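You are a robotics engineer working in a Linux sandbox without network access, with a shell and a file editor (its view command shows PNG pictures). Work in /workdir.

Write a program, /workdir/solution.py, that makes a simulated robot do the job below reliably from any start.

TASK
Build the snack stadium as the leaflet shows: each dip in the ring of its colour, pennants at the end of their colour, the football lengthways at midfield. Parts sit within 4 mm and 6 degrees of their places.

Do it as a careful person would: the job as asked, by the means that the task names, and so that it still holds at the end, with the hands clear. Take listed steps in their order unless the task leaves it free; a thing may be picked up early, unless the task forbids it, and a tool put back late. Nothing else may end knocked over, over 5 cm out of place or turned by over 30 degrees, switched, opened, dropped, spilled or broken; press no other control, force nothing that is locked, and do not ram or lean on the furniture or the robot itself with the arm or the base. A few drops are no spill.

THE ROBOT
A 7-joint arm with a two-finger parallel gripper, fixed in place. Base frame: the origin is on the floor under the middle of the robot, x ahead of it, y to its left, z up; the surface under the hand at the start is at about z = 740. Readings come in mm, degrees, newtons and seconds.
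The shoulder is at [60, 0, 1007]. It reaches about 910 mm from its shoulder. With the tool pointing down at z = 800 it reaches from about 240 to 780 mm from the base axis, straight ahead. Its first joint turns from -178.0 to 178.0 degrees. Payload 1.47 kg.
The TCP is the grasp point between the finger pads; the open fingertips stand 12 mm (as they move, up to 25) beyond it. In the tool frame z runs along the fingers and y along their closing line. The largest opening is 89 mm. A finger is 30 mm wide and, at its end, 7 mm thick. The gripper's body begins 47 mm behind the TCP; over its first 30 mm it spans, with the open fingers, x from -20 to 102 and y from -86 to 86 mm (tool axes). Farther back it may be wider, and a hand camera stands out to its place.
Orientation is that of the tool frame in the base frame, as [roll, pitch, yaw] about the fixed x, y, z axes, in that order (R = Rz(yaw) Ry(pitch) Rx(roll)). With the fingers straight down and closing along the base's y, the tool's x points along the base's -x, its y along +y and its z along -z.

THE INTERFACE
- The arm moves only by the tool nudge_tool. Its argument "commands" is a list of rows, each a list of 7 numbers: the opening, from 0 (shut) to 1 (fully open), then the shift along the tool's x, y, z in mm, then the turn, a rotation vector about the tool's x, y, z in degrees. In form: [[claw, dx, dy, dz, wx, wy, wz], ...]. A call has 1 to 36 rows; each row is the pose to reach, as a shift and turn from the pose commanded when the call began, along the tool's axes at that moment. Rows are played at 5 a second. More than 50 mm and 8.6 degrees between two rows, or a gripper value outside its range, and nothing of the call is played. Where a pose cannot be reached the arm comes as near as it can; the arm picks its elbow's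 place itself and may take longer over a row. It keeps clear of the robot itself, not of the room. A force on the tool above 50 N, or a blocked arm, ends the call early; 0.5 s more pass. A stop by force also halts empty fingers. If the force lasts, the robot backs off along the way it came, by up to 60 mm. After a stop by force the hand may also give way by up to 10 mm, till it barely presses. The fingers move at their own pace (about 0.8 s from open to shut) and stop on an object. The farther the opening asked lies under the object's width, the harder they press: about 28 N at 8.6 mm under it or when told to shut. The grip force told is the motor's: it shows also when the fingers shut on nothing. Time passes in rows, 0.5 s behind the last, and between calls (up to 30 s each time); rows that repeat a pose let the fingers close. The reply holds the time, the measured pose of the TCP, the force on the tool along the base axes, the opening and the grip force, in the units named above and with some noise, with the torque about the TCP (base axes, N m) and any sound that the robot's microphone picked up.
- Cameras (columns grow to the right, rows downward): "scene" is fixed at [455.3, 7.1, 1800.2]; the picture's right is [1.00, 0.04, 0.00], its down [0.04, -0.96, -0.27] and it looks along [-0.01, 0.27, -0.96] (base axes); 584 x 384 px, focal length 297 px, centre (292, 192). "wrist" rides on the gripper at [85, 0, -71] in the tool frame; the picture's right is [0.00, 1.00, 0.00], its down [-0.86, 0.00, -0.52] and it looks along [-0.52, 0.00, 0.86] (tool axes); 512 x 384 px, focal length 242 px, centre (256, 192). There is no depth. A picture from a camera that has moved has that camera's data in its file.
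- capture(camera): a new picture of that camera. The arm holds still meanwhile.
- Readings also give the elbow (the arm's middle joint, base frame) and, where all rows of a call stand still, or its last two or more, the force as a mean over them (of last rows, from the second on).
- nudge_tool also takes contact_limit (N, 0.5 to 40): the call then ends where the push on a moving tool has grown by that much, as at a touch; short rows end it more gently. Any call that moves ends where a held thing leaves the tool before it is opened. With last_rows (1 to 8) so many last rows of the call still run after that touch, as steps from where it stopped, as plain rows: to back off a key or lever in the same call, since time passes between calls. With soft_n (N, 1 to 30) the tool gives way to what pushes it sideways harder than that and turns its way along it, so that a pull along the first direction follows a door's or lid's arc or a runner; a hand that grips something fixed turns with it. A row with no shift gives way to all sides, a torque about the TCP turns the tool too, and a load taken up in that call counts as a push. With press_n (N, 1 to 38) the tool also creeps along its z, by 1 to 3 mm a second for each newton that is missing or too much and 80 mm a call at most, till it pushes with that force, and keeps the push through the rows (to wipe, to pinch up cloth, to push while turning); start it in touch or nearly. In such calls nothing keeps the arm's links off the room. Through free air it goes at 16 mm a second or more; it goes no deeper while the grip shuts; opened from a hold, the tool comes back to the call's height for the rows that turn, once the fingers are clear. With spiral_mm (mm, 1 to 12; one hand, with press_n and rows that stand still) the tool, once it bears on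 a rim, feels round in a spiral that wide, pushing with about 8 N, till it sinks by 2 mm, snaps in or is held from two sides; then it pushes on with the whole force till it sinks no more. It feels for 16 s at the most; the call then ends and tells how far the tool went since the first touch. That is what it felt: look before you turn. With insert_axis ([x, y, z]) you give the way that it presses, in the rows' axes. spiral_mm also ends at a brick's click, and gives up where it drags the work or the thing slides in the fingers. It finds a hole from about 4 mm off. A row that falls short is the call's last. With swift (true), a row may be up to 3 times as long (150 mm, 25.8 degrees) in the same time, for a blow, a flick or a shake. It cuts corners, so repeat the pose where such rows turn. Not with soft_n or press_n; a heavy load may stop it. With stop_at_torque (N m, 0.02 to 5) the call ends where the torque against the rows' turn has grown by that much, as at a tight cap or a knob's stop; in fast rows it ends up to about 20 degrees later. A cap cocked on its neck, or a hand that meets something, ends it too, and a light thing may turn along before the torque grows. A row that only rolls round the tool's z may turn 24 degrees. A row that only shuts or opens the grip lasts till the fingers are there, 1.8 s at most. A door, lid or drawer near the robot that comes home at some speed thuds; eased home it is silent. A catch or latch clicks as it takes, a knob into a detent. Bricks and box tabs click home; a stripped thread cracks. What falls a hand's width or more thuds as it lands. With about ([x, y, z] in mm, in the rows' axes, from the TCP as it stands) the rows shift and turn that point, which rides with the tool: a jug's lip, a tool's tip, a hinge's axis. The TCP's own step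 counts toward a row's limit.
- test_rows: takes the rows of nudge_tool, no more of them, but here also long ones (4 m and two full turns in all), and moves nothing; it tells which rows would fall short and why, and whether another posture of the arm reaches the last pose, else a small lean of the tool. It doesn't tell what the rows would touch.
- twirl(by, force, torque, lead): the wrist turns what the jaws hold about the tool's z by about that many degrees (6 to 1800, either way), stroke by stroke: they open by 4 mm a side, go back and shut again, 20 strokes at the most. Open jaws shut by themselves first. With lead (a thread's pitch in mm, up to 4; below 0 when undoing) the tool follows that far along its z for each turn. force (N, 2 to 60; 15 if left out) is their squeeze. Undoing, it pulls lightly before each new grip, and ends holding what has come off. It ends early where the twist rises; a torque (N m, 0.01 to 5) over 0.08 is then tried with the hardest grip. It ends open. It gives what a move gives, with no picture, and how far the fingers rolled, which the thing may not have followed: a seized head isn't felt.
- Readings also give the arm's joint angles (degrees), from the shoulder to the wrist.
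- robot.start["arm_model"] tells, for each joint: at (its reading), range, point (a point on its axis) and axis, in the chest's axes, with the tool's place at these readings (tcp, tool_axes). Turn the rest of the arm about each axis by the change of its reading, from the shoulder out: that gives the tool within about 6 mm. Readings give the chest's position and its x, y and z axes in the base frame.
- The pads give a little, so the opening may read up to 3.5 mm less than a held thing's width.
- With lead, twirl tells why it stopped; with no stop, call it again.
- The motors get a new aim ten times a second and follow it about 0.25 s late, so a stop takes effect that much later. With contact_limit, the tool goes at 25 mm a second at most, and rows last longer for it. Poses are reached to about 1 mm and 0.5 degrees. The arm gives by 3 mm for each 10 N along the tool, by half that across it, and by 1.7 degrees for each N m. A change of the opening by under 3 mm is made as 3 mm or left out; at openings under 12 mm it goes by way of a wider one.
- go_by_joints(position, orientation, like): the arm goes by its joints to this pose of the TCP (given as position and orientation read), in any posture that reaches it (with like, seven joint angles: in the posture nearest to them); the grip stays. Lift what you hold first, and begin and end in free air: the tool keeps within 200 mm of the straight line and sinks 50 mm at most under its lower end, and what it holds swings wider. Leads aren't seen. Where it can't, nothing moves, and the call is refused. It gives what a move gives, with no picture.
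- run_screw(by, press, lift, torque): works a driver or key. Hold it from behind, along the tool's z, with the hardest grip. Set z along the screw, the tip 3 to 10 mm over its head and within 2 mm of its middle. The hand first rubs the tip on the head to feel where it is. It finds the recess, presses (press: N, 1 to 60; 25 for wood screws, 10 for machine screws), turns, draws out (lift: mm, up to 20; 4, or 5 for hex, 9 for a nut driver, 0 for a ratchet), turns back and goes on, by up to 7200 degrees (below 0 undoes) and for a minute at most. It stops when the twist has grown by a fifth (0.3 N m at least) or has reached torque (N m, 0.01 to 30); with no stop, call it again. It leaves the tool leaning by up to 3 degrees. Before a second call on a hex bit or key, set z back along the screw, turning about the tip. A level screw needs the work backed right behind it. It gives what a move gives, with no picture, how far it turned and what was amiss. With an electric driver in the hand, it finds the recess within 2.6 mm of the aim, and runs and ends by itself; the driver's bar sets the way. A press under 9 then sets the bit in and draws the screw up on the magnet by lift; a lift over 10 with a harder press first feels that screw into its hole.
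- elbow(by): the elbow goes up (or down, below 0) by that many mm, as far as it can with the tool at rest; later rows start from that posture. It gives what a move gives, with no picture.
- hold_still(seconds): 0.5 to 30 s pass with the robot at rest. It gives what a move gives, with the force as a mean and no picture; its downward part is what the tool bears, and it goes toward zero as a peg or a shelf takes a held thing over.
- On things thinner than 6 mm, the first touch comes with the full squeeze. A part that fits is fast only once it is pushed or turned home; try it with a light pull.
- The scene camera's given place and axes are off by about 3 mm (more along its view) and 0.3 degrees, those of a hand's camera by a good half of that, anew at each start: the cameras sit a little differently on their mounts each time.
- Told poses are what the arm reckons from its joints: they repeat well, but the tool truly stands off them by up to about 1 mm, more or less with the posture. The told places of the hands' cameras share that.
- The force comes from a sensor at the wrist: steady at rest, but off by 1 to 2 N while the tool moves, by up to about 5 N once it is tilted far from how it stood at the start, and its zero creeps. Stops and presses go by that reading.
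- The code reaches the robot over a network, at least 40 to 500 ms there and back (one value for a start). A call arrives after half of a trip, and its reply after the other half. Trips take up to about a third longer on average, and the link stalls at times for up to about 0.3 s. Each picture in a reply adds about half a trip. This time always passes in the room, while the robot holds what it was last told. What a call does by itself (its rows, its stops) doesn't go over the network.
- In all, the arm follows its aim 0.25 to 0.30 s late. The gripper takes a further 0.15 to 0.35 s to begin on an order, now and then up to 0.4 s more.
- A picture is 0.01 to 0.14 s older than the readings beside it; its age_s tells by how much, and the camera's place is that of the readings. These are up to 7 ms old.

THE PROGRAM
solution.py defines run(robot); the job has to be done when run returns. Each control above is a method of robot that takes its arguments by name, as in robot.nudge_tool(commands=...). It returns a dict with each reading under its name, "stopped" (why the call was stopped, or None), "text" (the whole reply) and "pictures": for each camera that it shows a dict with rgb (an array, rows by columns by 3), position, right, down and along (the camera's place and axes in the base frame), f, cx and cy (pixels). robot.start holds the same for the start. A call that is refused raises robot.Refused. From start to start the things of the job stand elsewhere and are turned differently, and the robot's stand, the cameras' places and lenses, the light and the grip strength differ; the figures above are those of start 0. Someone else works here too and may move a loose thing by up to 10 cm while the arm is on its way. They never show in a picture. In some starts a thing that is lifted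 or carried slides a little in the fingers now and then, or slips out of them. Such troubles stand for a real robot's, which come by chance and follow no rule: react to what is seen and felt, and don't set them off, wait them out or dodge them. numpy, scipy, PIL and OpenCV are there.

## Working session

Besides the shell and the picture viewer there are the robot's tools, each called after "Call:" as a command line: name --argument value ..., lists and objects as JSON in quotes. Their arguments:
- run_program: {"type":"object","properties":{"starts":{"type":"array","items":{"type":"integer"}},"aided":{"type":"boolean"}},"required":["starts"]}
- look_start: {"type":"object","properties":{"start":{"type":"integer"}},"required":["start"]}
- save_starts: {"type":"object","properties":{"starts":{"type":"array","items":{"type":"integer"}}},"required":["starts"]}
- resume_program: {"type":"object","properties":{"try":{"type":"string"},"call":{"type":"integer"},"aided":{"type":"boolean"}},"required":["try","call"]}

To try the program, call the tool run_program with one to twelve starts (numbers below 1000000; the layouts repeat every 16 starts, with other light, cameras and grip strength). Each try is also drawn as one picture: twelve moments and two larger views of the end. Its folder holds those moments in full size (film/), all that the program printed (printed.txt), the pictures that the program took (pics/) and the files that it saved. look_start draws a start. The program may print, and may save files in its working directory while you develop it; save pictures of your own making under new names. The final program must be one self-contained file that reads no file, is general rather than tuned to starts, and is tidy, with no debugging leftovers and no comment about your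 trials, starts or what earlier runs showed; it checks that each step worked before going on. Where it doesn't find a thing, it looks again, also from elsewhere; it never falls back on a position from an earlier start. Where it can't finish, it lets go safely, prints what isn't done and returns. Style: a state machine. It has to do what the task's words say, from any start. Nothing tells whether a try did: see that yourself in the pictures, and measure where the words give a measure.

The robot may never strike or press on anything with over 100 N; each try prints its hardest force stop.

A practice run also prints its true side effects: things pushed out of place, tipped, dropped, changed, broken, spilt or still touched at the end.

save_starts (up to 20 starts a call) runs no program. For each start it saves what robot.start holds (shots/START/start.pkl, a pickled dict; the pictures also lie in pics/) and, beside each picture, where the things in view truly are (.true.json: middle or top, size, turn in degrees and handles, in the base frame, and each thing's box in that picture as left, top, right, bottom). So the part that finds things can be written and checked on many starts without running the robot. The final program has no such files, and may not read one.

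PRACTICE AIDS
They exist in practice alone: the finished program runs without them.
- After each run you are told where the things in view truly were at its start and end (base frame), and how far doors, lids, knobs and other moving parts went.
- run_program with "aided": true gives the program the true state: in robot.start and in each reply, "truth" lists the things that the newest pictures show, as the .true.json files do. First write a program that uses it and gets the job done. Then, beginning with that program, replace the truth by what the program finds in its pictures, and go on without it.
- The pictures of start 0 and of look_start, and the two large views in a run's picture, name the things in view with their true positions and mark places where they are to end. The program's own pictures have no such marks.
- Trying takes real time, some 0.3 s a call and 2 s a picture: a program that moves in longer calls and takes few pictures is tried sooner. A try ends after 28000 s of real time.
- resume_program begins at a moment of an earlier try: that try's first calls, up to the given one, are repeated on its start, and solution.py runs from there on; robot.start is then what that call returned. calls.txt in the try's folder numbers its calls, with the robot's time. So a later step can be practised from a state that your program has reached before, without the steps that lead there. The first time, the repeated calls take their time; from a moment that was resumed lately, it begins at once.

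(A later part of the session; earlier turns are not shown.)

```bash
cd /workdir && cat src/h_job.py
```

```text
# ---------------------------------------------------------------- the job

OVER_ALL, CARRY_HEIGHT = 128.0, 40.0
ALL_ROUND = ((-100, (-5, 10)), (-45, (55, 42, -5)), (0, (-5, 10, 35)), (45, (55, 42, -5)), (100, (-5, 10)))
FROM_ABOVE = tuple((spin, (20, 35, 0)) for spin in (-100, -35, 35, 100))
MOST_ATTEMPTS = 8
MOST_MISHAPS = 20


class State(Enum):
    SURVEY = auto()
    CALIBRATE = auto()
    LOCATE = auto()
    CHOOSE = auto()
    SEARCH = auto()
    EXAMINE = auto()
    APPROACH = auto()
    GRASP = auto()
    CARRY = auto()
    ALIGN = auto()
    INSERT = auto()
    RELEASE = auto()
    VERIFY = auto()
    RECOVER = auto()
    SET_DOWN = auto()
    INSPECT = auto()
    FINISH = auto()
    END = auto()


class Job:
    def __init__(self, robot):
        self.arm = Arm(robot)
        self.slots = leaflet_steps()
        scene = told_camera(robot.start["pictures"]["scene"])
        middle = apply(scene, (0, 0, (NOMINAL_TABLE - scene[2, 3]) / scene[2, 2]))
        self.world = World(self.slots, middle)
        self.plan = self.held = self.source = None
        self.surveys = self.searches = self.inspections = self.mishaps = self.tries = 0
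        self.calibrated, self.pictures, self.failed_picks = False, [], []

    def work(self, state=State.SURVEY):
        while state is not State.END:
            try:
                state = getattr(self, state.name.lower())()
            except (Interrupted, self.arm.robot.Refused) as reason:
                print("Interrupted in {}: {}".format(state.name, reason))
                self.mishaps += 1
                if state in (State.APPROACH, State.GRASP):
                    self.failed_picks.append(self.pick_pose())
                state = State.RECOVER if self.mishaps < MOST_MISHAPS else State.FINISH if self.mishaps < MOST_MISHAPS + 3 else State.END
        self.report()

    # ---- helpers

    def open_slots(self):
        return [slot for slot in self.slots if not any(thing.slot is slot for thing in self.world.things)]

    def bulk(self):
        """Points on the hand and on what it holds, in the tool frame."""
        points = hand_shape(round(max(self.arm.claw, self.arm.opening))).skin
        return points if self.held is None else np.r_[points, apply(self.held, self.plan.thing.shape.skin)]

    def terrain(self):
        return self.world.terrain(*([] if self.held is None else [self.plan.thing]))

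    def headroom(self):
        """How high over the table to move: low with a load, unless something stands unseen."""
        return OVER_ALL if self.held is None or self.world.lost() else CARRY_HEIGHT

    def above(self, T, terrain):
        """The pose, raised till hand and load are over everything."""
        points = apply(T, self.bulk())
        return raised(T, max(0, terrain.rise(points)[-1] + 8, self.world.table + self.headroom() - points[:, 2].min()))

    def way_to(self, goal, over=None):
        terrain, lowest = self.terrain(), self.world.table + (over or self.headroom())
        return self.arm.route(self.arm.aim, self.above(goal, terrain), terrain, self.bulk(), lowest, 42 if self.held is None else 25)

    def travel(self, goal, over=None):
        self.arm.settle(self.way_to(goal, over))

    def lower(self, goal, touch=5):
        """Go straight to the goal where nothing should be in the way."""
        if self.arm.play(straight(self.arm.aim, goal, 12), touch):
            raise Interrupted("something is in the way")
        self.arm.settle([goal])

    def view(self, point, spin, tilt, distance):
        """A tool pose from which the wrist camera sees the point clear of the fingers."""
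        heading = bearing(point - self.arm.shoulder) + spin
        tool = flat(*point, heading) @ FLIP @ turn("y", tilt)
        return tool @ shift(*-self.arm.told_mount[:3, 3] - distance * unit(np.array([-0.4, 0, 0.92])))

    def look_around(self, point, distance, views=ALL_ROUND):
        """Pictures of the point from those of the views that the arm can take."""
        arm, pictures = self.arm, []
        arm.set_jaws(FULL_OPENING)
        for spin, tilts in sorted(views, reverse=bool(arm.polar(arm.aim)[3] > 0)):
            for tilt in tilts:
                way = self.way_to(self.view(point, spin, tilt, distance))
                if arm.slack(way[-1]) > 5 and arm.wrist_room(way[-1]) > 0 and arm.reaches(way):
                    arm.settle(way)
                    pictures.append(arm.look())
                    break
        return pictures

    def watch(self, picture, point):
        """Check the board and the loose things around the point; what is gone becomes lost."""
        for thing in self.world.things:
            wanted = thing.at is not None and thing.base is None and thing.kind is not LEAFLET
            if wanted and not (self.held is not None and thing is self.plan.thing):
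                near = norm(apply(thing.at, thing.shape.corners)[:, :2] - point[:2], axis=1).min() < 170
                if near and (thing is self.plan.thing or not self.world.unmoved(thing, [picture])):
                    if self.world.confirm(thing, [picture]) is False:
                        thing.lose()

    def pick_pose(self, plan=None):
        plan = plan or self.plan
        return plan.thing.seen @ plan.pick.turned @ plan.grip.tool @ plan.pick.lean

    def options(self, things, slots):
        """Plans in the order in which to try them: a part that has tumbled comes first, and a pick that has failed late."""
        arm, world = self.arm, self.world

        def ranked(*sources):
            return sorted(chain(*sources), key=lambda plan: plan.cost + 6 * sum(max(gap(T, self.pick_pose(plan))) < 10 for T in self.failed_picks))

        seats = {thing: [slot for slot in slots if slot.kind is thing.kind] for thing in things}
        for thing in things:
            if thing.tumbled:
                yield from ranked(plans(arm, world, thing, seats[thing]), islice(rightings(arm, world, thing, seats[thing]), 60))[:60]
        upright = [thing for thing in things if not thing.tumbled]
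        yield from ranked(*(plans(arm, world, thing, seats[thing]) for thing in upright))[:25]
        for thing in upright:
            yield from ranked(islice(rightings(arm, world, thing, seats[thing]), 30))

    def feasible(self):
        """Whether the hand gets round the part at both ends of the plan, and the arm can follow."""
        arm, world, plan = self.arm, self.world, self.plan
        terrain, shape = world.terrain(plan.thing), plan.thing.shape
        pick, place = self.pick_pose(), self.target() @ plan.grip.tool
        if plan.grip.makeshift or plan.thing.tumbled:
            plan.pick.back = drawn_back(terrain, shape, plan.thing.at, pick, plan.pick.opening)
        if plan.grip.makeshift:
            plan.place.back = drawn_back(terrain, shape, self.target(), place, plan.place.opening)
        if plan.pick.back is None or plan.place.back is None:
            return False
        hand, lowest = hand_shape(round(plan.pick.opening)).skin, world.table + OVER_ALL
        return arm.reaches(arm.route(arm.aim, pick, terrain, hand, lowest) + arm.route(pick, place, terrain, hand, lowest))

    def built_in(self, kind, point):
        """The part of this kind that sits nearest to the point."""
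        placed = [thing for thing in self.world.things if thing.kind is kind and thing.slot]
        return min(placed, key=lambda thing: norm(thing.at[:2, 3] - point[:2]))

    def bearers(self):
        """The parts that are to take the held one."""
        kind, seat = self.plan.slot.kind, self.world.board.at @ self.plan.slot.seat
        if kind in WALLS:
            return [self.built_in(TOWER, apply(seat, (x, 0, 0))) for x in (-130, 130)]
        if kind is SCOREBOARD:
            return [self.built_in(LONG_WALL, seat[:3, 3])]
        return [self.built_in(TOWER, seat[:3, 3])] if kind in PENNANTS.values() else []

    def target(self):
        """Where the held part is to end, going by where its bearers really stand."""
        if self.plan.rest is not None:
            return self.plan.rest @ self.plan.place.turned
        kind, seat = self.plan.slot.kind, self.world.board.at @ self.plan.slot.seat
        bearers = [inv(seat) @ thing.at for thing in self.bearers()]
        if kind in WALLS:
            a, b = (min(apply(T, circle(11, TOWER_HEIGHT, n=4)), key=lambda p: abs(p[0])) for T in bearers)
            seat = seat @ flat(*(a + b)[:2] / 2, 0, bearing(b - a))
        elif kind is SCOREBOARD:
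            seat = seat @ shift(0, apply(bearers[0], (0, 0, WALL_HEIGHT))[1], 0)
        elif bearers:
            seat = seat @ shift(*apply(bearers[0], (0, 0, TOWER_HEIGHT))[:2], 0)
        return seat @ self.plan.place.turned

    def place_pose(self, height=0.0):
        return raised(self.target(), height) @ inv(self.held)

    def misplacement(self, thing, slot):
        """How far (mm, degrees) the thing's middle is from where it should be."""
        seat, middle = self.world.board.at @ slot.seat, thing.shape.middle
        turns = thing.kind.turns if thing.kind.period else [turn("z", bearing((inv(seat) @ thing.at)[:3, 0]))]
        return min((gap(seat @ turned @ middle, thing.at @ middle) for turned in turns), key=lambda errors: errors[1])

    def gripping(self):
        return abs(self.arm.opening - self.plan.grip.width) < 3 + 1.5 * self.plan.grip.makeshift

    def check_grip(self):
        if not self.gripping():
            raise Interrupted("the {} is not in the hand".format(self.plan.thing.kind.name))

    def measure_held(self, picture):
        """Correct the part's place in the hand where it has slid or twisted. A wall, seen edge on, doesn't show that."""
        kind, expected = self.plan.thing.kind, picture.tool @ self.held
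        if kind not in WALLS:
            frame, sunk = shift(*expected[:3, 3]), seek(kind.shape, expected, [picture], raised(scatter(z=9), -5))
            kept, slid = (fit(kind.shape, start, [picture], (0.4, 0.4, z, 0.2, 0.2, kind.wobble), frame=frame, reaches=(2.5, 1.5, 1.5))
                          for start, z in ((expected, 0.4), (sunk, 1.5)))
            has_slid = slid.support > max(kept.support + 0.08, 0.35) and abs(slid.at[2, 3] - expected[2, 3]) > 2.5
            step = untwist(inv(expected) @ (slid if has_slid else kept).at)
            self.held = self.held @ flat(0, 0, step[2] * has_slid, step[5] * (abs(step[5]) > 1.5))
        if self.plan.grip.makeshift:
            found = fit(kind.shape, picture.tool @ self.held, [picture], (1.5, 0.4, 1.5, 1, 5, 1), frame=picture.tool @ shift(*PADS))
            self.held = inv(picture.tool) @ found.at if found.support > 0.5 else self.held
        self.plan.thing.put(picture.tool @ self.held)

    def give_up_part(self):
        """Turn the plan into one that returns the held part to where it was taken from."""
        plan = self.plan
        plan.rest, plan.place, self.tries = self.source @ inv(plan.pick.turned), plan.pick, 0
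        return State.CARRY

    # ---- states

    def survey(self):
        """Look the whole table over, from other places each time, for whatever is lost."""
        arm, world = self.arm, self.world
        self.surveys += 1
        offset = (0, 9, -9)[self.surveys % 3 - 1]
        side = np.sign(arm.polar(arm.aim)[0] - bearing(world.middle - arm.shoulder))
        stations = [(450, 33, 415, a) for a in (40, 13, -13, -40)] + [(640, 33, 415, a) for a in (-46, -23)]
        stations += [(805, 62, 525, -12), (640, 33, 415, 0), (805, 62, 525, 12), (640, 33, 415, 23), (640, 33, 415, 46)]
        arm.set_jaws(FULL_OPENING)
        self.pictures = []
        for radius, tilt, distance, azimuth in stations:
            spot = flat(*arm.shoulder[:2], world.table, bearing(world.middle - arm.shoulder) + side * azimuth + offset)
            self.travel(self.view(apply(spot, (radius, 0, 0)), 0, tilt, distance), over=275)
            self.pictures.append(arm.look())
        if self.calibrated:
            return State.LOCATE
        world.find([thing for thing in world.lost() if thing.kind in (BOARD, LEAFLET)], self.pictures, world.middle, 600)
        if world.board.at is not None:
            return State.CALIBRATE
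        return State.SURVEY if self.surveys < 4 else State.FINISH

    def calibrate(self):
        """Learn the wrist camera's true mount and the table's plane from views of the board."""
        arm, world = self.arm, self.world
        pictures, fits = [], []
        for spin, tilt, distance in ((-130, 0, 255), (-45, 22, 225), (45, 0, 255), (130, 22, 225), (0, 10, 225)):
            self.travel(self.view(apply(world.board.at, (0, 0, DECK)), spin, tilt, distance))
            pictures.append(arm.look())
            fits.append(world.measure(world.board, world.board.at, pictures[-1:], (5, 5, 5, 1, 1, 2))[0])
            if fits[-1].support < 0.5:
                world.board.lose()
                return State.SURVEY if self.surveys < 4 else State.FINISH
        arm.mount, world.ground = calibrate(pictures, fits)
        world.board.put(world.ground)
        self.pictures += pictures
        for picture in self.pictures:
            picture.camera = picture.camera @ arm.mount
        self.calibrated = True
        return State.LOCATE

    def locate(self):
        """Find in the survey's pictures whatever is lost."""
        world = self.world
        for thing in world.things:
            if thing.at is not None and thing.base is None and world.confirm(thing, self.pictures) is False:
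                thing.lose()
        world.find(world.lost(), self.pictures, world.middle, 600)
        if world.lost() and self.surveys < 2 or world.board.at is None and self.surveys < 4:
            return State.SURVEY
        for thing in world.lost():
            found = world.hunt(thing, self.pictures, world.middle, 250) if thing.kind.grips and world.board.at is not None else None
            if found is not None:
                thing.put(found, unsure=True)
        return State.FINISH if world.board.at is None else State.CHOOSE

    def search(self):
        """Look for a lost thing around where it was, standing or lying, and then everywhere."""
        world = self.world
        self.searches += 1
        thing = next(thing for thing in world.lost() if thing.last_seen is not None)
        point = np.r_[thing.centre[:2], world.table]
        pictures = self.look_around(point, 330)
        thing.last_seen = None
        world.find(world.lost(), pictures, point, 150 + norm(thing.shape.corners, axis=1).max())
        for spread in (70, 170) if thing.kind.grips else ():
            found = world.hunt(thing, pictures, point, spread, thing.at)
            if found is not None:
                thing.put(found, unsure=True)
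                break
        return State.SURVEY if thing.at is None else State.CHOOSE

    def examine(self):
        """Look closely, also at its ends, how a part lies that was found again or put down by the way."""
        world = self.world
        thing = next(thing for thing in world.things if thing.unsure)
        views, heading = list(ALL_ROUND), bearing(thing.at[:3, 2]) - bearing(thing.centre - self.arm.shoulder)
        for spin in (wrap(heading), wrap(heading + 180)) if thing.tumbled and thing.kind is TOWER else ():
            views.append((spin, (-20, -8)) if abs(spin) < 110 else (wrap(spin + 180), (64, 52)))
        pictures = self.look_around(thing.centre, 300 if thing.kind in WALLS else 240, views)
        found = world.hunt(thing, pictures, thing.centre, 25, thing.at)
        if found is None:
            thing.lose()
        else:
            thing.put(found)
        return State.CHOOSE

    def choose(self):
        """Take the next open seat of the leaflet's first unfinished step, and a part and grip for it."""
        world = self.world
        if any(thing.unsure for thing in world.things):
            return State.EXAMINE
        if any(thing.last_seen is not None for thing in world.lost()):
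            return State.SEARCH if self.searches < 20 else State.FINISH
        waiting = self.open_slots()
        if not waiting:
            return State.INSPECT
        slots = [slot for slot in waiting if slot.step == waiting[0].step and slot.attempts < MOST_ATTEMPTS]
        things = [thing for thing in world.things
                  if thing.at is not None and thing.slot is None and any(slot.kind is thing.kind for slot in slots)]
        for self.plan in self.options(things, slots):
            if self.feasible():
                return State.APPROACH
        return State.FINISH

    def approach(self):
        """Come down around the part in stages, and look at each whether all is still as it was."""
        arm, world, plan = self.arm, self.world, self.plan
        arm.claw, back = plan.pick.opening, shift(0, 0, -plan.pick.back)
        top = apply(plan.thing.at, plan.thing.shape.corners)[:, 2].max()
        low = top + 15 - apply(self.pick_pose() @ back, self.bulk())[:, 2].min()
        self.travel(self.pick_pose() @ back)
        for stage in [(low, back)] + [(0, back)] * bool(plan.pick.back) + [(0, np.eye(4)), None]:
            self.watch(arm.look(), plan.thing.at[:3, 3])
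            if any(thing.last_seen is not None for thing in world.lost()):
                return self.withdraw()
            if stage is not None:
                if crowding(world.terrain(plan.thing), raised(self.pick_pose(), 0.5), plan.grip, plan.pick.opening) == np.inf:
                    plan.slot.attempts += 0.25
                    return self.withdraw()
                self.lower(raised(self.pick_pose(), stage[0]) @ stage[1])
        distance, angle = gap(arm.at, self.pick_pose())
        if distance > 4 or angle > 5:
            plan.slot.attempts += 0.25
            return self.withdraw()
        return State.GRASP

    def withdraw(self):
        """Draw the open hand back out of a pick that it can't rise from."""
        depth = self.plan.pick.back + (inv(self.pick_pose()) @ self.arm.aim)[2, 3]
        if self.plan.pick.back and 1 < depth and gap(self.arm.aim, self.pick_pose())[0] < self.plan.pick.back:
            self.arm.settle(straight(self.arm.aim, self.arm.aim @ shift(0, 0, -depth), 12))
        return State.CHOOSE

    def grasp(self):
        arm, plan = self.arm, self.plan
        plan.slot.attempts += 0.5 if plan.grip.makeshift else 1
        self.source = plan.thing.at @ plan.pick.turned
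        self.held = inv(plan.grip.tool)
        offset = apply(inv(arm.at), apply(self.source, plan.grip.tool[:3, 3]))
        self.held = shift(offset[0], 0, offset[2]) @ self.held
        arm.set_jaws(max(0, plan.grip.width - plan.thing.kind.squeeze))
        self.check_grip()
        self.tries = 0
        offset = (inv(self.target()) @ self.source)[:3, 3]
        seated = plan.rest is None and norm(offset[:2]) < 3 and offset[2] < plan.thing.kind.entry - 3
        if seated and plan.thing.kind in (GOAL, TOWER, *WALLS):
            return State.INSERT
        if arm.play(straight(arm.aim, raised(arm.aim, 30), 10), touch=5):
            self.failed_picks.append(self.pick_pose())
            self.give_up_part()
            return State.SET_DOWN
        self.check_grip()
        return State.CARRY

    def carry(self):
        self.travel(self.place_pose())
        self.check_grip()
        return State.ALIGN if self.plan.rest is None else State.SET_DOWN

    def align(self):
        """Measure part and seat in one picture, first from high up and then from just over the seat."""
        arm, world, kind = self.arm, self.world, self.plan.thing.kind
        for height in (kind.entry + (22 if kind in WALLS else 12), None):
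            picture = arm.look()
            self.measure_held(picture)
            if world.confirm(world.board, [picture]) is False:
                return self.give_up_part()
            for thing in self.bearers():
                world.confirm(thing, [picture])
            if height is not None:
                self.lower(self.place_pose(height))
                self.check_grip()
        return State.INSERT

    def start_wall(self):
        """Feed the end under the camera into its slot, push it home there, and tip the other end into its own.

        An end that lands on its tower shows in the torque, and the wall's place in the hand is corrected by it.
        """
        arm, kind, seat = self.arm, self.plan.thing.kind, self.target()
        half = kind.shape.corners[:, 0].max()

        def tool(near, far, along, end=1, sway=0.0):
            pitch, yaw = np.degrees(np.array([far - near, end * sway]) / (2 * half))
            wall = seat @ shift(along, sway / 2, kind.entry + (near + far) / 2) @ turn("z", yaw) @ turn("y", pitch)
            return wall @ inv(self.held)

        stages = [((9, 23, -2), (-6, 8, -2), 1), ((-6, 8, 0.5), (-6, -6, 1.1), -1), ((-6, -6, 0.3), (-14, -14, 0.3), -1)]
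        arm.settle(straight(arm.aim, tool(*stages[0][0]), 5))
        free = np.r_[arm.force, arm.torque]
        sways = min(1 + 0.3 * self.tries, 2.2) * np.sin(np.arange(26) * np.pi / 3) * (np.arange(26) < 18)
        for start, goal, end in stages:
            way = [tool(*place, end, sway) for place, sway in zip(np.linspace(start, goal, len(sways)), sways)]
            jammed = arm.play(straight(arm.aim, way[0], 1) + way + way[-1:], touch=7)
            force, torque = (np.r_[arm.force, arm.torque] - free).reshape(2, 3) @ seat[:3, :3]
            if jammed:
                self.held = self.held @ shift(2, 0, 0)
                return False
            if abs(torque[1]) > 0.2 and force[2] > 1.3:
                end = -np.sign(torque[1])
                corner, pads = apply(inv(seat) @ arm.at @ self.held, (end * half, 0, 0)), apply(inv(self.held), PADS)
                pivot = np.degrees((corner[2] - kind.entry + 0.5) / (corner[0] - pads[0]))
                self.held = self.held @ about(pads, turn("y", pivot)) @ shift(2.5 * end, 0, 0)
                return False
        return True

    def height_over(self, seat):
        return (self.arm.at @ self.held - seat)[2, 3]

    def entered(self, seat, depth):
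        """Whether the held part is over the seat and lower than depth."""
        x, y, z = (inv(seat) @ self.arm.at @ self.held)[:3, 3]
        return z < depth and np.hypot(x, y) < 8

    def feel_in(self, seat, entry):
        """Set the part down lightly on spots ever farther round the aim, till it sinks in."""
        arm = self.arm
        heading = bearing(np.cross(UP, arm.aim[:3, 1]))
        for k in [0, *range(6 * self.tries - 5, 6 * self.tries + 1)]:
            spot = apply(turn("z", heading), apply(turn("z", 137.5 * k), (np.sqrt(k), 0, 0)) * (1.1, 0.75, 0))
            lifted = raised(arm.aim, max(0, entry + 6 - self.height_over(seat)))
            arm.settle(straight(arm.aim, lifted, 5) + straight(lifted, shift(*spot) @ raised(seat, entry + 6) @ inv(self.held), 5))
            arm.press(6, 2)
            self.check_grip()
            if self.height_over(seat) < entry - 4:
                return self.entered(seat, entry)
        return False

    def press_home(self, seat):
        for newtons in (8, 12, 18):
            self.arm.press(newtons, 1.5 + max(0, self.height_over(seat)) / 14)
            self.check_grip()
            if self.height_over(seat) < 3:
                break
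        self.arm.press(3, 1.6)

    def insert(self):
        """Put the part into its seat; where it won't go in, lift it and aim anew."""
        arm, kind, seat = self.arm, self.plan.thing.kind, self.target()
        self.tries += 1
        if kind.entry < 10:
            arm.play(straight(arm.aim, self.place_pose(-2), 6), kind.press)
            arm.rest()
            self.check_grip()
        elif self.entered(seat, kind.entry) or (self.start_wall() if kind in WALLS else self.feel_in(seat, kind.entry)):
            self.press_home(seat)
        if self.entered(seat, np.clip(kind.entry - 5, 2.5, 24)):
            return State.RELEASE
        if arm.play(straight(arm.aim, raised(arm.aim, kind.entry + 22 - self.height_over(seat)), 8), touch=5 + arm.force[2].clip(0)):
            return State.RELEASE
        return State.ALIGN if self.tries < 5 else self.give_up_part()

    def let_go(self, unsure=False):
        """Open the hand and draw it up clear of the part."""
        arm, thing, stance = self.arm, self.plan.thing, self.plan.place
        thing.put(arm.at @ self.held, unsure=unsure)
        self.held = None
        arm.set_jaws(stance.opening)
        top, clear = apply(thing.at, thing.shape.corners)[:, 2].max(), arm.aim @ shift(0, 0, -stance.back)
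        arm.settle(straight(arm.aim, clear, 10) + straight(clear, raised(clear, max(0, top + 30 - apply(clear, self.bulk())[:, 2].min())), 15))

    def release(self):
        self.let_go()
        return State.VERIFY

    def verify(self):
        """Look whether the part stands where it should, or else where it was let go."""
        world, thing, slot = self.world, self.plan.thing, self.plan.slot
        picture = self.arm.look()
        world.confirm(world.board, [picture])
        found, paint = world.measure(thing, self.target(), [picture], (2, 2, 0.5, 0.3, 0.3, 3))
        if found.support < 0.7:
            other = world.measure(thing, thing.at, [picture], (2, 2, 2, 0.3, 0.3, 3))
            found, paint = other if other[0].support > found.support + 0.15 else (found, paint)
        if found.support < 0.4 or paint < 0.25:
            thing.lose()
            return State.CHOOSE
        thing.put(found.at, world.board)
        distance, angle = self.misplacement(thing, slot)
        if distance < thing.kind.tolerance and angle < 4:
            thing.slot = slot
        return State.CHOOSE

    def set_down(self):
        """Lower the held part onto its resting place till it is borne."""
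        arm, rest = self.arm, self.target()
        for height in (35, 10):
            self.measure_held(arm.look())
            if self.height_over(rest) > height and arm.play(straight(arm.aim, self.place_pose(height), 12) + [self.place_pose(height)] * 3, 4):
                break
        else:
            arm.play(straight(arm.aim, self.place_pose(-5), 3), 2.5)
        if self.height_over(rest) > 5 and rest[2, 2] > 0.99:
            self.press_home(rest)
        self.let_go(unsure=True)
        return State.CHOOSE

    def recover(self):
        """Back away upward, and carry on with the part if it is still in the hand."""
        arm = self.arm
        arm.rest()
        if self.held is not None and not self.gripping():
            self.plan.thing.put(arm.at @ self.held)
            self.plan.thing.lose()
            self.held = None
            arm.set_jaws(self.plan.pick.opening)
        if self.held is None and self.plan is not None and self.plan.thing.seen is not None:
            self.withdraw()
        arm.settle(straight(arm.aim, self.above(arm.aim, self.terrain()), 15))
        if self.held is None:
            return State.CHOOSE
        self.tries += 1
        return State.CARRY if self.tries < 3 else self.give_up_part()

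    def inspect(self):
        """Look the finished stadium over from all sides; a part that is out of place is done again."""
        world = self.world
        self.inspections += 1
        pictures = self.look_around(apply(world.board.at, (0, 0, DECK)), 330, FROM_ABOVE)
        for picture in pictures:
            world.anchor(picture)
        for thing in world.things:
            if thing.slot:
                found, _ = world.measure(thing, thing.at, pictures, (2, 2, 1, 0.3, 0.3, 3))
                thing.put(found.at, world.board)
                distance, angle = self.misplacement(thing, thing.slot)
                if found.count > 40 and found.support < 0.25:
                    thing.lose()
                elif found.support > 0.45 and (distance > 1.4 * thing.kind.tolerance or angle > 5.5):
                    thing.slot = None
        return State.CHOOSE if self.open_slots() and self.inspections < 3 else State.FINISH

    def finish(self):
        """Put down what is still in the hand, and lift the hand clear."""
        arm = self.arm
        if self.held is not None:
            lowest = apply(arm.aim, self.bulk())[:, 2].min()
            arm.play(straight(arm.aim, raised(arm.aim, self.world.table - lowest), 6), 3)
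            self.let_go()
        arm.settle(straight(arm.aim, self.above(arm.aim, self.terrain())))
        return State.END

    def report(self):
        for slot in self.open_slots():
            print("Not done:", slot)
        if not self.open_slots():
            print("The snack stadium is built.")


def run(robot):
    Job(robot).work()
```

```bash
cd /workdir && cat dev/harness.py dev/lib.py dev/resume.py dev/build.py dev/dl.sh; cat tmp/sum.py tmp/r3.py tmp/v.py tmp/drop1.py tmp/c1.py tmp/stop2.py; ls; ls tries* 2>/dev/null | head -50
```

```text
# ---- development harness
import pickle as _pk, time as _tm, traceback as _tb
np.set_printoptions(precision=2, suppress=True, linewidth=200)
_LOG=[]; _ST={'state':'','job':None,'t':0}; _out=open('debug.txt','w')
def _p(*a): print('%6.1f'%_ST['t'],*a,file=_out,flush=True)
class _R:
    def __init__(s,r): s.r=r; s.start=r.start; s.Refused=r.Refused; s.n=0
    def __getattr__(s,name):
        def call(**kw):
            a=getattr(s.r,name)(**kw); s.n+=1; _ST['t']=a.get('time',_ST['t']); j=_ST['job']
            if name=='capture':
                c=a['pictures'][kw['camera']]
                _LOG.append(dict(kind='pic',n=s.n,t=_ST['t'],state=_ST['state'],shot=dict(c,rgb=cv2.imencode('.png',c['rgb'])[1]),truth=a.get('truth'),pos=j.arm.at[:3,3],opening=j.arm.opening,mount=j.arm.mount,told=j.arm.told_mount,held=j.held,table=j.world.table,
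                    cur=j.world.things.index(j.plan.thing) if j.plan else None,things=[(t.kind.name,t.at,t.slot is not None) for t in j.world.things]))
                _p('   pic',len(_LOG)-1,'call',s.n)
            elif name=='test_rows':
                if a.get('would fall short'): _p('   test:',a['text'][:200])
            elif name=='nudge_tool':
                extra=[l for l in a['text'].split('\n') if l.split(':')[0] not in('time','position','orientation','ft_force','ft_torque','opening','grasp_force','joint angles','elbow','chest position','chest axes','mean force',"joints allow a turn about the tool's z of")]
                if _ST['state'] in('insert','grasp','release','set_down') or extra:
                    e=''
                    if j.held is not None and _ST['state'] in('insert','set_down'):
                        T=pose(a['position'],Rotation.from_euler('xyz',a['orientation'],degrees=True).as_matrix()); e=untwist(inv(j.target())@T@j.held)
                        e=str(e)+' F%s M%s'%(j.target()[:3,:3].T@a['ft_force'],j.target()[:3,:3].T@a['ft_torque'])
                    else: e='z%.1f F%s M%s'%(a['position'][2],a['ft_force'],a['ft_torque'])
                    _p('   c%d'%s.n,len(kw['commands']),''.join(k[:2]+str(round(v,1)) for k,v in kw.items() if k not in('commands','insert_axis')),e,'w%.1f g%.0f'%(a['opening'],a['grasp_force']),' | '.join(extra).replace('the force on the tool changed by as much as was asked; the commanded pose now lies on the row\'s line, as far along as the tool got','TOUCH')[:250])
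            return a
        return call
import copy as _cp, os as _os
_SN={}
def _snap(j,name):
    W=j.world; pl=j.plan; ix=W.things.index
    if j.arm.robot.n not in _SN or name not in('finish',): _SN[j.arm.robot.n]=dict(state=name,aim=j.arm.aim,claw=j.arm.claw,mount=j.arm.mount,told=j.arm.told_mount,shoulder=j.arm.shoulder,ground=W.ground,middle=W.middle,
      things=[(None if t.base is None else ix(t.base),t.local,t.last_seen,None if t.slot is None else j.slots.index(t.slot)) for t in W.things],
      plan=None if pl is None else (ix(pl.thing),j.slots.index(pl.slot),(pl.grip.tool,pl.grip.width,pl.grip.cost),vars(pl.pick),vars(pl.place),pl.grip.makeshift,pl.rest),unsure=[t.unsure for t in W.things],footprints=W.footprints,held=j.held,source=j.source,calibrated=j.calibrated,rack=[T for _,T in W.rack])
def _restore(robot,d):
    st=dict(robot.start); st.update(d['start']); robot=_R(robot); robot.start=dict(d['start'],**{k:v for k,v in robot.start.items() if k not in('pictures','arm_model')}); robot.n=d['n']
    j=Job(robot); W=j.world; j.arm.aim,j.arm.claw,j.arm.mount,j.arm.told_mount,j.arm.shoulder=d['aim'],d['claw'],d['mount'],d['told'],d['shoulder']; W.ground,W.middle=d['ground'],d['middle']
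    for t,(b,l,s,k) in zip(W.things,d['things']): t.base,t.local,t.last_seen,t.slot=None if b is None else W.things[b],l,s,None if k is None else j.slots[k]
    if d['plan']: a,b,g,p,q,m,r=(*d['plan'],False,None)[:7]; j.plan=Plan(0,W.things[a],j.slots[b],Grip(*g,m),Stance(**p),Stance(**q),r)
    for t,u in zip(W.things,d.get('unsure',[])): t.unsure=u
    W.footprints=d.get('footprints') or d['feet']
    W.rack=[(RACK_BAY,T) for T in d.get('rack',[])]; j.held,j.source,j.calibrated,j.surveys=d['held'],d['source'],d['calibrated'],1; _ST['job']=j
    return j
_STOP=lambda j,name: False
def _wrap(name):
    f=getattr(Job,name)
    def g(self):
        _snap(self,name)
        if _STOP(self,name): return State.END
        _ST['state']=name; _ST['job']=self; t0=_tm.process_time(); _p(name.upper(),'call',self.arm.robot.n); r=f(self); pl=self.plan
        if name=='choose' and r is State.APPROACH:
            _p('  ',pl.slot,'cost %.1f grip %.1f pick %.1f place %.1f open %d/%d'%(pl.cost,pl.grip.cost,pl.pick.cost,pl.place.cost,pl.pick.opening,pl.place.opening),'at',pl.grip.tool[:3,3],'w',round(pl.grip.width),'REST %s u%s'%(pl.rest[:3,3].round(),pl.rest[:3,2]) if pl.rest is not None else '','back',pl.pick.back,pl.place.back,'pick',self.arm.polar(self.pick_pose()).round(),'place',self.arm.polar(self.target()@pl.grip.tool).round(),'cpu %.1f'%(_tm.process_time()-t0))
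        if name in('survey','search','locate'): _p('   lost',[t.kind.name for t in self.world.lost()],'cpu %.1f'%(_tm.process_time()-t0))
        if name=='calibrate': _p('   mount',untwist(self.arm.mount),'table',self.world.table)
        if name=='verify' and pl.thing.at is not None: _p('   placed',pl.thing.kind.name,untwist(inv(self.world.board.at@pl.slot.seat@pl.place.turned)@pl.thing.at),'OK' if pl.thing.slot else 'BAD')
        if name=='inspect':
            for t in self.world.things:
                if t.slot: _p('   final',t.kind.name,np.round(self.misplacement(t,t.slot),1))
        return r
    setattr(Job,name,g)
for _s in State:
    if _s is not State.END: _wrap(_s.name.lower())
_measure=World.measure
def _m(self,thing,start,*a,**k):
    f,p=_measure(self,thing,start,*a,**k); j=_ST['job']
    if _ST['state'] not in('survey','locate') and (f.count>=25 and f.support<.45 or _ST['state'] in('verify','align','inspect','search') or j.plan and thing is j.plan.thing): _p('     fit',thing.kind.name,'s%.2f p%.2f n%d'%(f.support,p,f.count),untwist(inv(start)@f.at))
    return f,p
World.measure=_m
_mh=Job.measure_held
def _h(self,picture):
    k=self.plan.thing.kind; h=self.held; r=_mh(self,picture); f=fit(k.shape,picture.tool@h,[picture],(1,.6,1,.2,.5,k.wobble),frame=picture.tool,reaches=(3,2,1.5,1.5)); _p('     held s%.2f n%d'%(f.support,f.count),untwist(inv(picture.tool)@f.at@inv(h)),'SLID %s'%untwist(inv(h)@self.held) if max(gap(h,self.held))>.01 else ''); return r
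Job.measure_held=_h
_hunt=World.hunt
def _hu(self,thing,pictures,point,spread,guess=None):
    t0=_tm.process_time(); T=_hunt(self,thing,pictures,point,spread,guess)
    _p('     hunt',thing.kind.name,spread,'pics',len(pictures),None if T is None else '%s u%s marks %s'%((T@thing.shape.middle)[:3,3].round(1),T[:3,2],np.round([mark_match(thing.shape,T@w,pictures,self.bodies(thing)) for w in thing.kind.twins[:2]],2)),'cpu %.0f'%(_tm.process_time()-t0),[(np.round(q['centre'],1).tolist(),q.get('tilt')) for q in (_LOG[-1]['truth'] or []) if T is not None and norm(q['centre']-(T@thing.shape.middle)[:3,3])<25]); return T
World.hunt=_hu
_print=print
def print(*a,**k):
    if 'file' not in k: _p('!!',*a)
    _print(*a,**k)
def run(robot):
    try:
        if '_RESUME' in globals(): j=_restore(robot,_RESUME); _go(j,State[_RESUME['state'].upper()])
        else: Job(_R(robot)).work()
    except Exception: print(_tb.format_exc())
    finally: _pk.dump(_LOG,open('log.pkl','wb')); _pk.dump(_SN,open('snaps.pkl','wb'))
def _go(j,state): j.work(state)
import sys,pickle,time; sys.path.insert(0,'dev'); sys.path.insert(0,'tmp')
import build
open('tmp/sol.py','w').write(build.text())
from sol import *
from sv import RUN,load,sheet,crop
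np.set_printoptions(precision=2,suppress=True,linewidth=170)
def pic(c,mount=np.eye(4),name=''):
    return Picture(c) if c['rgb'].shape[1]!=512 else Picture(c,mount,c['at'],c['opening'])
def draw(p,bodies,others=(),box=None,k=2,gain=1.3,pad=12,maxs=640):
    uvs=[visible_edges(s,T,p,[b for b in list(bodies)+list(others) if b[1] is not T])[1] for s,T in bodies]; uv=np.concatenate(uvs)
    if box=='auto' and len(uv):
        lo=np.maximum(uv.min(0)-pad,0).astype(int); hi=(uv.max(0)+pad).astype(int); k=min(8,maxs/(hi-lo).max())
    else: lo=np.array([0,0]); hi=np.array(p.image.shape[1::-1])
    im=np.clip(p.image[lo[1]:hi[1],lo[0]:hi[0],::-1]*gain,0,255).astype(np.uint8); im=cv2.resize(im,None,fx=k,fy=k,interpolation=cv2.INTER_CUBIC)
    for u in (uv-lo+.5)*k-.5: cv2.circle(im,tuple(np.round(u).astype(int)),1 if k>1.5 else 0,(255,0,255),-1)
    return im
def dims(make,par,free,views,reaches=(3,2,1.5,1.5,1.2),refit=None):
    """views: list of [pictures, T, others]; refit: spread for the pose of each view"""
    par=dict(par)
    for reach in reaches:
        s=make(**par); S=[make(**dict(par,**{k:par[k]+1e-3})) for k in free]; H=np.eye(len(free))*.05; g=np.zeros(len(free)); res=[]
        for v in views:
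            if len(v)==3: v.append(v[1])
            if refit is not None: v[1]=fit(s,v[1],v[0],refit,v[2],reaches=(reach,),prior=v[3]).at
            T=v[1]; JJ=[];RR=[];WW=[]
            for p in v[0]:
                pts,uv,n=visible_edges(s,T,p,v[2])
                if not len(pts): continue
                e=apply(inv(T),p.eye); P0=apply(T,s.outline(e)[0]); idx=norm(P0[None]-pts[:,None],axis=2).argmin(1)
                o,st=nearest_edges(p,uv,n,reach); cols=[]
                for q in S:
                    P1=apply(T,q.outline(e)[0]); j=idx if len(P1)==len(P0) else None
                    if j is None: raise Exception('count')
                    cols.append(((p.project(P1[j])-uv)*n).sum(1)*1e3)
                if refit is not None:
                    for i in range(6): cols.append(((p.project(apply(T@twist(np.eye(6)[i]*1e-3)@inv(T),pts))-uv)*n).sum(1)*1e3)
                JJ.append(np.array(cols).T); RR.append(o); WW.append(np.clip((st-2)/12,0,1)/(1+(o/(.4*reach))**2)**2); res+=list(o[st>8])
            if not JJ: continue
            J,r,w=map(np.concatenate,(JJ,RR,WW)); h=J.T@(J*w[:,None]); b=J.T@(w*r); m=len(free)
            if refit is not None:
                K=inv(h[m:,m:]+np.diag(1/np.square(refit))); H+=h[:m,:m]-h[:m,m:]@K@h[m:,:m]; g+=b[:m]
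            else: H+=h; g+=b
        d=np.linalg.solve(H,g)*1.3
        for k,x in zip(free,d): par[k]+=x
    print('med %.2f n %d'%(np.median(np.abs(res)),len(res)),' '.join('%s=%.2f(%.2f)'%(k,par[k],x) for k,x in zip(free,np.sqrt(np.diag(inv(H)))*.5)))
    return par
def log(run): return pickle.load(open(f'runs/{run}/log.pkl','rb'))
KINDS={k.name:k for k in [BOARD,LEAFLET,HOLDER,GOAL,FOOTBALL,TOWER,LONG_WALL,SHORT_WALL,SCOREBOARD,*DIPS.values(),*PENNANTS.values()]}
def lpic(e,mount=None):
    shot=dict(e['shot'],rgb=cv2.imdecode(e['shot']['rgb'],1)); tool=told_camera(shot)@inv(e['told'])
    if 'pos' in e: tool[:3,3]=e['pos']
    return Picture(shot,tool@e['told']@(e['mount'] if mount is None else mount),tool,e['opening'])
def lbodies(e): return [(KINDS[n].shape,T) for n,T,_ in e['things'] if T is not None]
class _FakeRobot:
    Refused=Exception
    def __init__(s): s.start=pickle.load(open('shots/0/start.pkl','rb'))
def snaps(run): return pickle.load(open(f'runs/{run}/snaps.pkl','rb'))
def job(run,n):
    d=snaps(run)[n]; j=Job(_FakeRobot()); W=j.world
    j.arm.aim,j.arm.claw,j.arm.mount,j.arm.told_mount,j.arm.shoulder=d['aim'],d['claw'],d['mount'],d['told'],d['shoulder']; j.arm.at=j.arm.aim; W.ground,W.middle=d['ground'],d['middle']
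    for t,(b,l,s,k) in zip(W.things,d['things']): t.base,t.local,t.last_seen,t.slot=None if b is None else W.things[b],l,s,None if k is None else j.slots[k]
    if d['plan']: a,b,g,p,q,m,r=(*d['plan'],False,None)[:7]; j.plan=Plan(0,W.things[a],j.slots[b],Grip(*g,m),Stance(**p),Stance(**q),r)
    W.footprints=d.get('footprints') or feet(run)
    W.rack=[(RACK_BAY,T) for T in d.get('rack',[])]; j.held,j.source=d['held'],d['source']; return j
def feet(run):
    S=snaps(run); d=next(S[n] for n in sorted(S) if S[n]['state']=='choose'); W=World(leaflet_steps(),d['middle'])
    if run[-6:]=='start8' and run[:3]!='026': return feet('026_start8')
    if run[-7:]=='start10' and run[:3]!='026': return feet('026_start10')
    return [apply(s,t.shape.corners[t.shape.corners[:,2]<3] if t.kind not in WALLS else [(0,0,0)]) for t,(b,l,s,k) in zip(W.things,d['things']) if s is not None]
"""usage: resume.py RUN CALL [extra.py]: builds solution.py that carries on from that snapshot"""
import sys,pickle,base64,zlib,re; sys.path.insert(0,'dev'); import build, numpy as np
run,n=sys.argv[1],int(sys.argv[2]); d=pickle.load(open(f'runs/{run}/snaps.pkl','rb'))[n]
s=pickle.load(open('shots/0/start.pkl','rb'))
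s={k:v for k,v in s.items() if k!='truth'}
for c in s['pictures'].values(): c['rgb']=np.zeros_like(c['rgb'])
from lib import feet
if not d.get('footprints'): d['feet']=feet(run)
d['start']=s; d['n']=n
t=build.text()+'\n\n'+open('dev/harness.py').read()+'\nimport base64,zlib\n_RESUME=_pk.loads(zlib.decompress(base64.b64decode(%r)))\n'%base64.b64encode(zlib.compress(pickle.dumps(d)))
for f in sys.argv[3:]: t+='\n'+open(f).read()
open('solution.py','w').write(t); compile(t,'solution.py','exec'); print('resume',d['state'],n)
import glob,sys
def text(upto='z'):
    fs=['src/_head.py']+sorted(f for f in glob.glob('src/[a-z]*.py') if f[4]<=upto)
    return '\n\n\n'.join(open(f).read().strip('\n') for f in fs)+'\n'
if __name__=='__main__':
    t=text()
    for extra in sys.argv[1:]: t+='\n\n'+open(extra).read()
    open('solution.py','w').write(t); compile(t,'solution.py','exec'); print(t.count('\n'),'lines')
#!/bin/bash
# usage: dl.sh run from_t to_t
sed -e 's/mean force: \[[^]]*\]\( | \)\?//' -e "s/joints allow a turn about the tool's z of: \[[^]]*\]\( | \)\?//" runs/$1/debug.txt | awk -v a=$2 -v b=$3 '$1>=a && $1<=b' | grep -Ev '^ *[0-9.]+ +c[0-9]+ [0-9]+ z[0-9.]+ F.* g[0-9]+ *$' | cut -c1-230
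import sys,re,glob; sys.path.insert(0,'dev')
from lib import *
# per run: events, true in-hand deviations
for run in sorted(glob.glob('runs/'+sys.argv[1]+'*'),key=lambda r:int(r.split('start')[1])):
    run=run[5:]; T=open(f'runs/{run}/debug.txt').read().split('\n'); print('==',run,T[-2][:60]); cur=''
    for l in T:
        if ' on the board cost' in l: cur=l.split('the ')[1].split(' on')[0]
        if re.search('!! |SLID|BAD|SEARCH|PUT_BACK|SURVEY call [1-9]|REORIENT',l) and 'Not done' not in l and 'is built' not in l or re.search(r'lost \[.+\]',l) and 'board' not in l and len(l)<150: print('  ',cur,'|',re.sub(' +',' ',l)[:130])
    ins=[l for l in T if 'INSERT call' in l]; print('   inserts',len(ins),'spirals',sum('sp4' in l for l in T),'final',max([tuple(map(float,re.findall(r'[\d.]+',l.split('[')[1]))) for l in T if '   final' in l] or [0]))
    try: L=log(run)
    except Exception: continue
    for i,e in enumerate(L):
        if e['held'] is not None and e['truth']:
            n=e['things'][e['cur']][0]; p=lpic(e); W=p.tool@e['held']; m=(W@KINDS[n].shape.middle)[:3,3]
            c=[t for t in e['truth'] if n.split()[-1] in t['name'] and norm(t['centre']-m)<40]
            if c:
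                t=min(c,key=lambda t:norm(t['centre']-m)); d=(t['centre']-m)@p.tool[:3,:3]; tl=np.degrees(np.arccos(W[2,2].clip(-1,1)))
                if norm(d)>3.5 or abs(t.get('tilt',0)-tl)>2.5: print('   true in hand: pic',i,'t',e['t'],n,d.round(1),'tilt',t.get('tilt'),'vs %.1f'%tl)
import sys; sys.path.insert(0,'dev')
from lib import *
from collections import Counter
j=job(sys.argv[1],int(sys.argv[2])); W=j.world; arm=j.arm
t=next(t for t in W.things if t.at is not None and t.kind.grips and t.tumbled); kind=t.kind
slots=[s for s in j.open_slots() if s.kind is kind]; ter=W.terrain(t)
print(t.centre,untwist(W.board.at),[(o.kind.name,o.centre.round()) for o in W.things if o.slot is None and o.at is not None])
for regrips,places in leaning_places(arm,W,ter,kind,slots):
    print(len(places))
    for c,at,_ in places:
        r=ter.rise(apply(raised(at,2),kind.shape.skin))[0]; cnt=Counter()
        for turned,g in makeshift_grips(ter,t):
            tool=at@g.tool
            if slant(tool)==np.inf: cnt['slant']+=1; continue
            if not stances(arm,ter,t.at,[turned],g): cnt['pick']+=1; continue
            if grazes(kind.shape,inv(g.tool),g.width+4,.5): cnt['graze']+=1; continue
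            cnt['ok' if stances(arm,ter,at,[np.eye(4)],g) else 'place']+=1
        print('  %.1f'%c,(inv(W.board.at)@at)[:2,3].round(),'rise %.1f'%r,dict(cnt))
t0=time.time()
for p in islice(rightings(arm,W,t,slots),12): print('%.1f'%p.cost,p.rest[:3,3].round(),p.rest[:3,0],p.grip.tool[:3,3],round(p.grip.width))
print(time.time()-t0)
import sys; sys.path.insert(0,'dev')
from lib import *
# usage: v.py run i j ... [raw]
run=sys.argv[1]; L=log(run); raw='raw' in sys.argv; ims=[]
for a in sys.argv[2:]:
    if a=='raw': continue
    if '_' in a: run=a; L=log(run); continue
    e=L[int(a)]; p=lpic(e); b=[(KINDS[n].shape,p.tool@e['held'] if e['held'] is not None and k==e['cur'] else T) for k,(n,T,_) in enumerate(e['things']) if T is not None]
    im=draw(p,b,k=1.5) if not raw and b else cv2.resize(np.clip(p.image[...,::-1]*1.3,0,255).astype(np.uint8),None,fx=1.5,fy=1.5,interpolation=cv2.INTER_CUBIC)
    cv2.putText(im,a,(5,25),0,.8,(0,255,255),2); ims.append(cv2.resize(im,(768,576)))
while len(ims)%2 and len(ims)>1: ims.append(ims[0]*0)
cv2.imwrite('tmp/o.png',np.vstack([np.hstack(ims[i:i+2]) for i in range(0,len(ims),2)]))
# scripted drops: pictures for the any-pose search
_RNG=np.random.default_rng(_SEED); _DROPS=[]
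def _carry(self):
    arm,W,plan=self.arm,self.world,self.plan; k=plan.thing.kind
    if k.name.split()[-1] not in _WHICH or sum(d==k.name.split()[-1] for d in _DROPS)>=_WHICH[k.name.split()[-1]]:
        self.travel(self.place_pose()); return State.ALIGN
    _DROPS.append(k.name.split()[-1])
    way=self.way_to(self.place_pose()); n=int(len(way)*_RNG.uniform(*_FRAC))+1
    if _RNG.random()<_TILT:
        g=raised(arm.aim,45)@turn('y',_RNG.choice([35,-30]))@turn('x',_RNG.uniform(-20,20)); arm.settle(straight(arm.aim,self.above(g,self.terrain()))); last=arm.at@self.held; arm.set_jaws(FULL_OPENING)
    else:
        way=way[:min(n+5,36)]; rows=arm.rows(spaced(arm.aim,way))[:36]
        for r in rows[max(0,n-2):]: r[0]=min(1,(plan.grip.width+25)/89)
        arm.read(arm.robot.nudge_tool(commands=rows)); arm.aim=arm.at; arm.claw=rows[-1][0]*89; last=way[min(n,len(way)-1)]@self.held
    self.held=None; plan.thing.put(last); plan.thing.lose()
    arm.settle(straight(arm.aim,self.above(arm.aim,self.terrain())))
    _p('DROPPED',k.name,last[:3,3],'from pic',len(_LOG)); _ST['state']='drop'
    self.look_around(np.r_[last[:2,3],W.table],330)
    for e in _LOG:
        if e['state']=='drop' and 'last' not in e: e['last']=last; e['drop']=len(_DROPS); e['rack']=[T for _,T in W.rack]
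    plan.thing.last_seen=None; self.slots.remove(plan.slot) if k is not TOWER and k is not LONG_WALL else None
    if k in(TOWER,LONG_WALL): plan.slot.attempts=0
    if all(sum(d==q for d in _DROPS)>=m for q,m in _WHICH.items()): return State.END
    return State.CHOOSE
Job.carry=_carry; _wrap('carry')
_sn=_snap
def _snap(j,name):
    try: _sn(j,name)
    except ValueError: pass
_SEED=3; _WHICH={'wall':4}; _FRAC=(.05,.6); _TILT=.0
_STOP=lambda j,name: _ST['t']>2600
dev
pics
runs
shots
solution.py
src
start0
tmp
```

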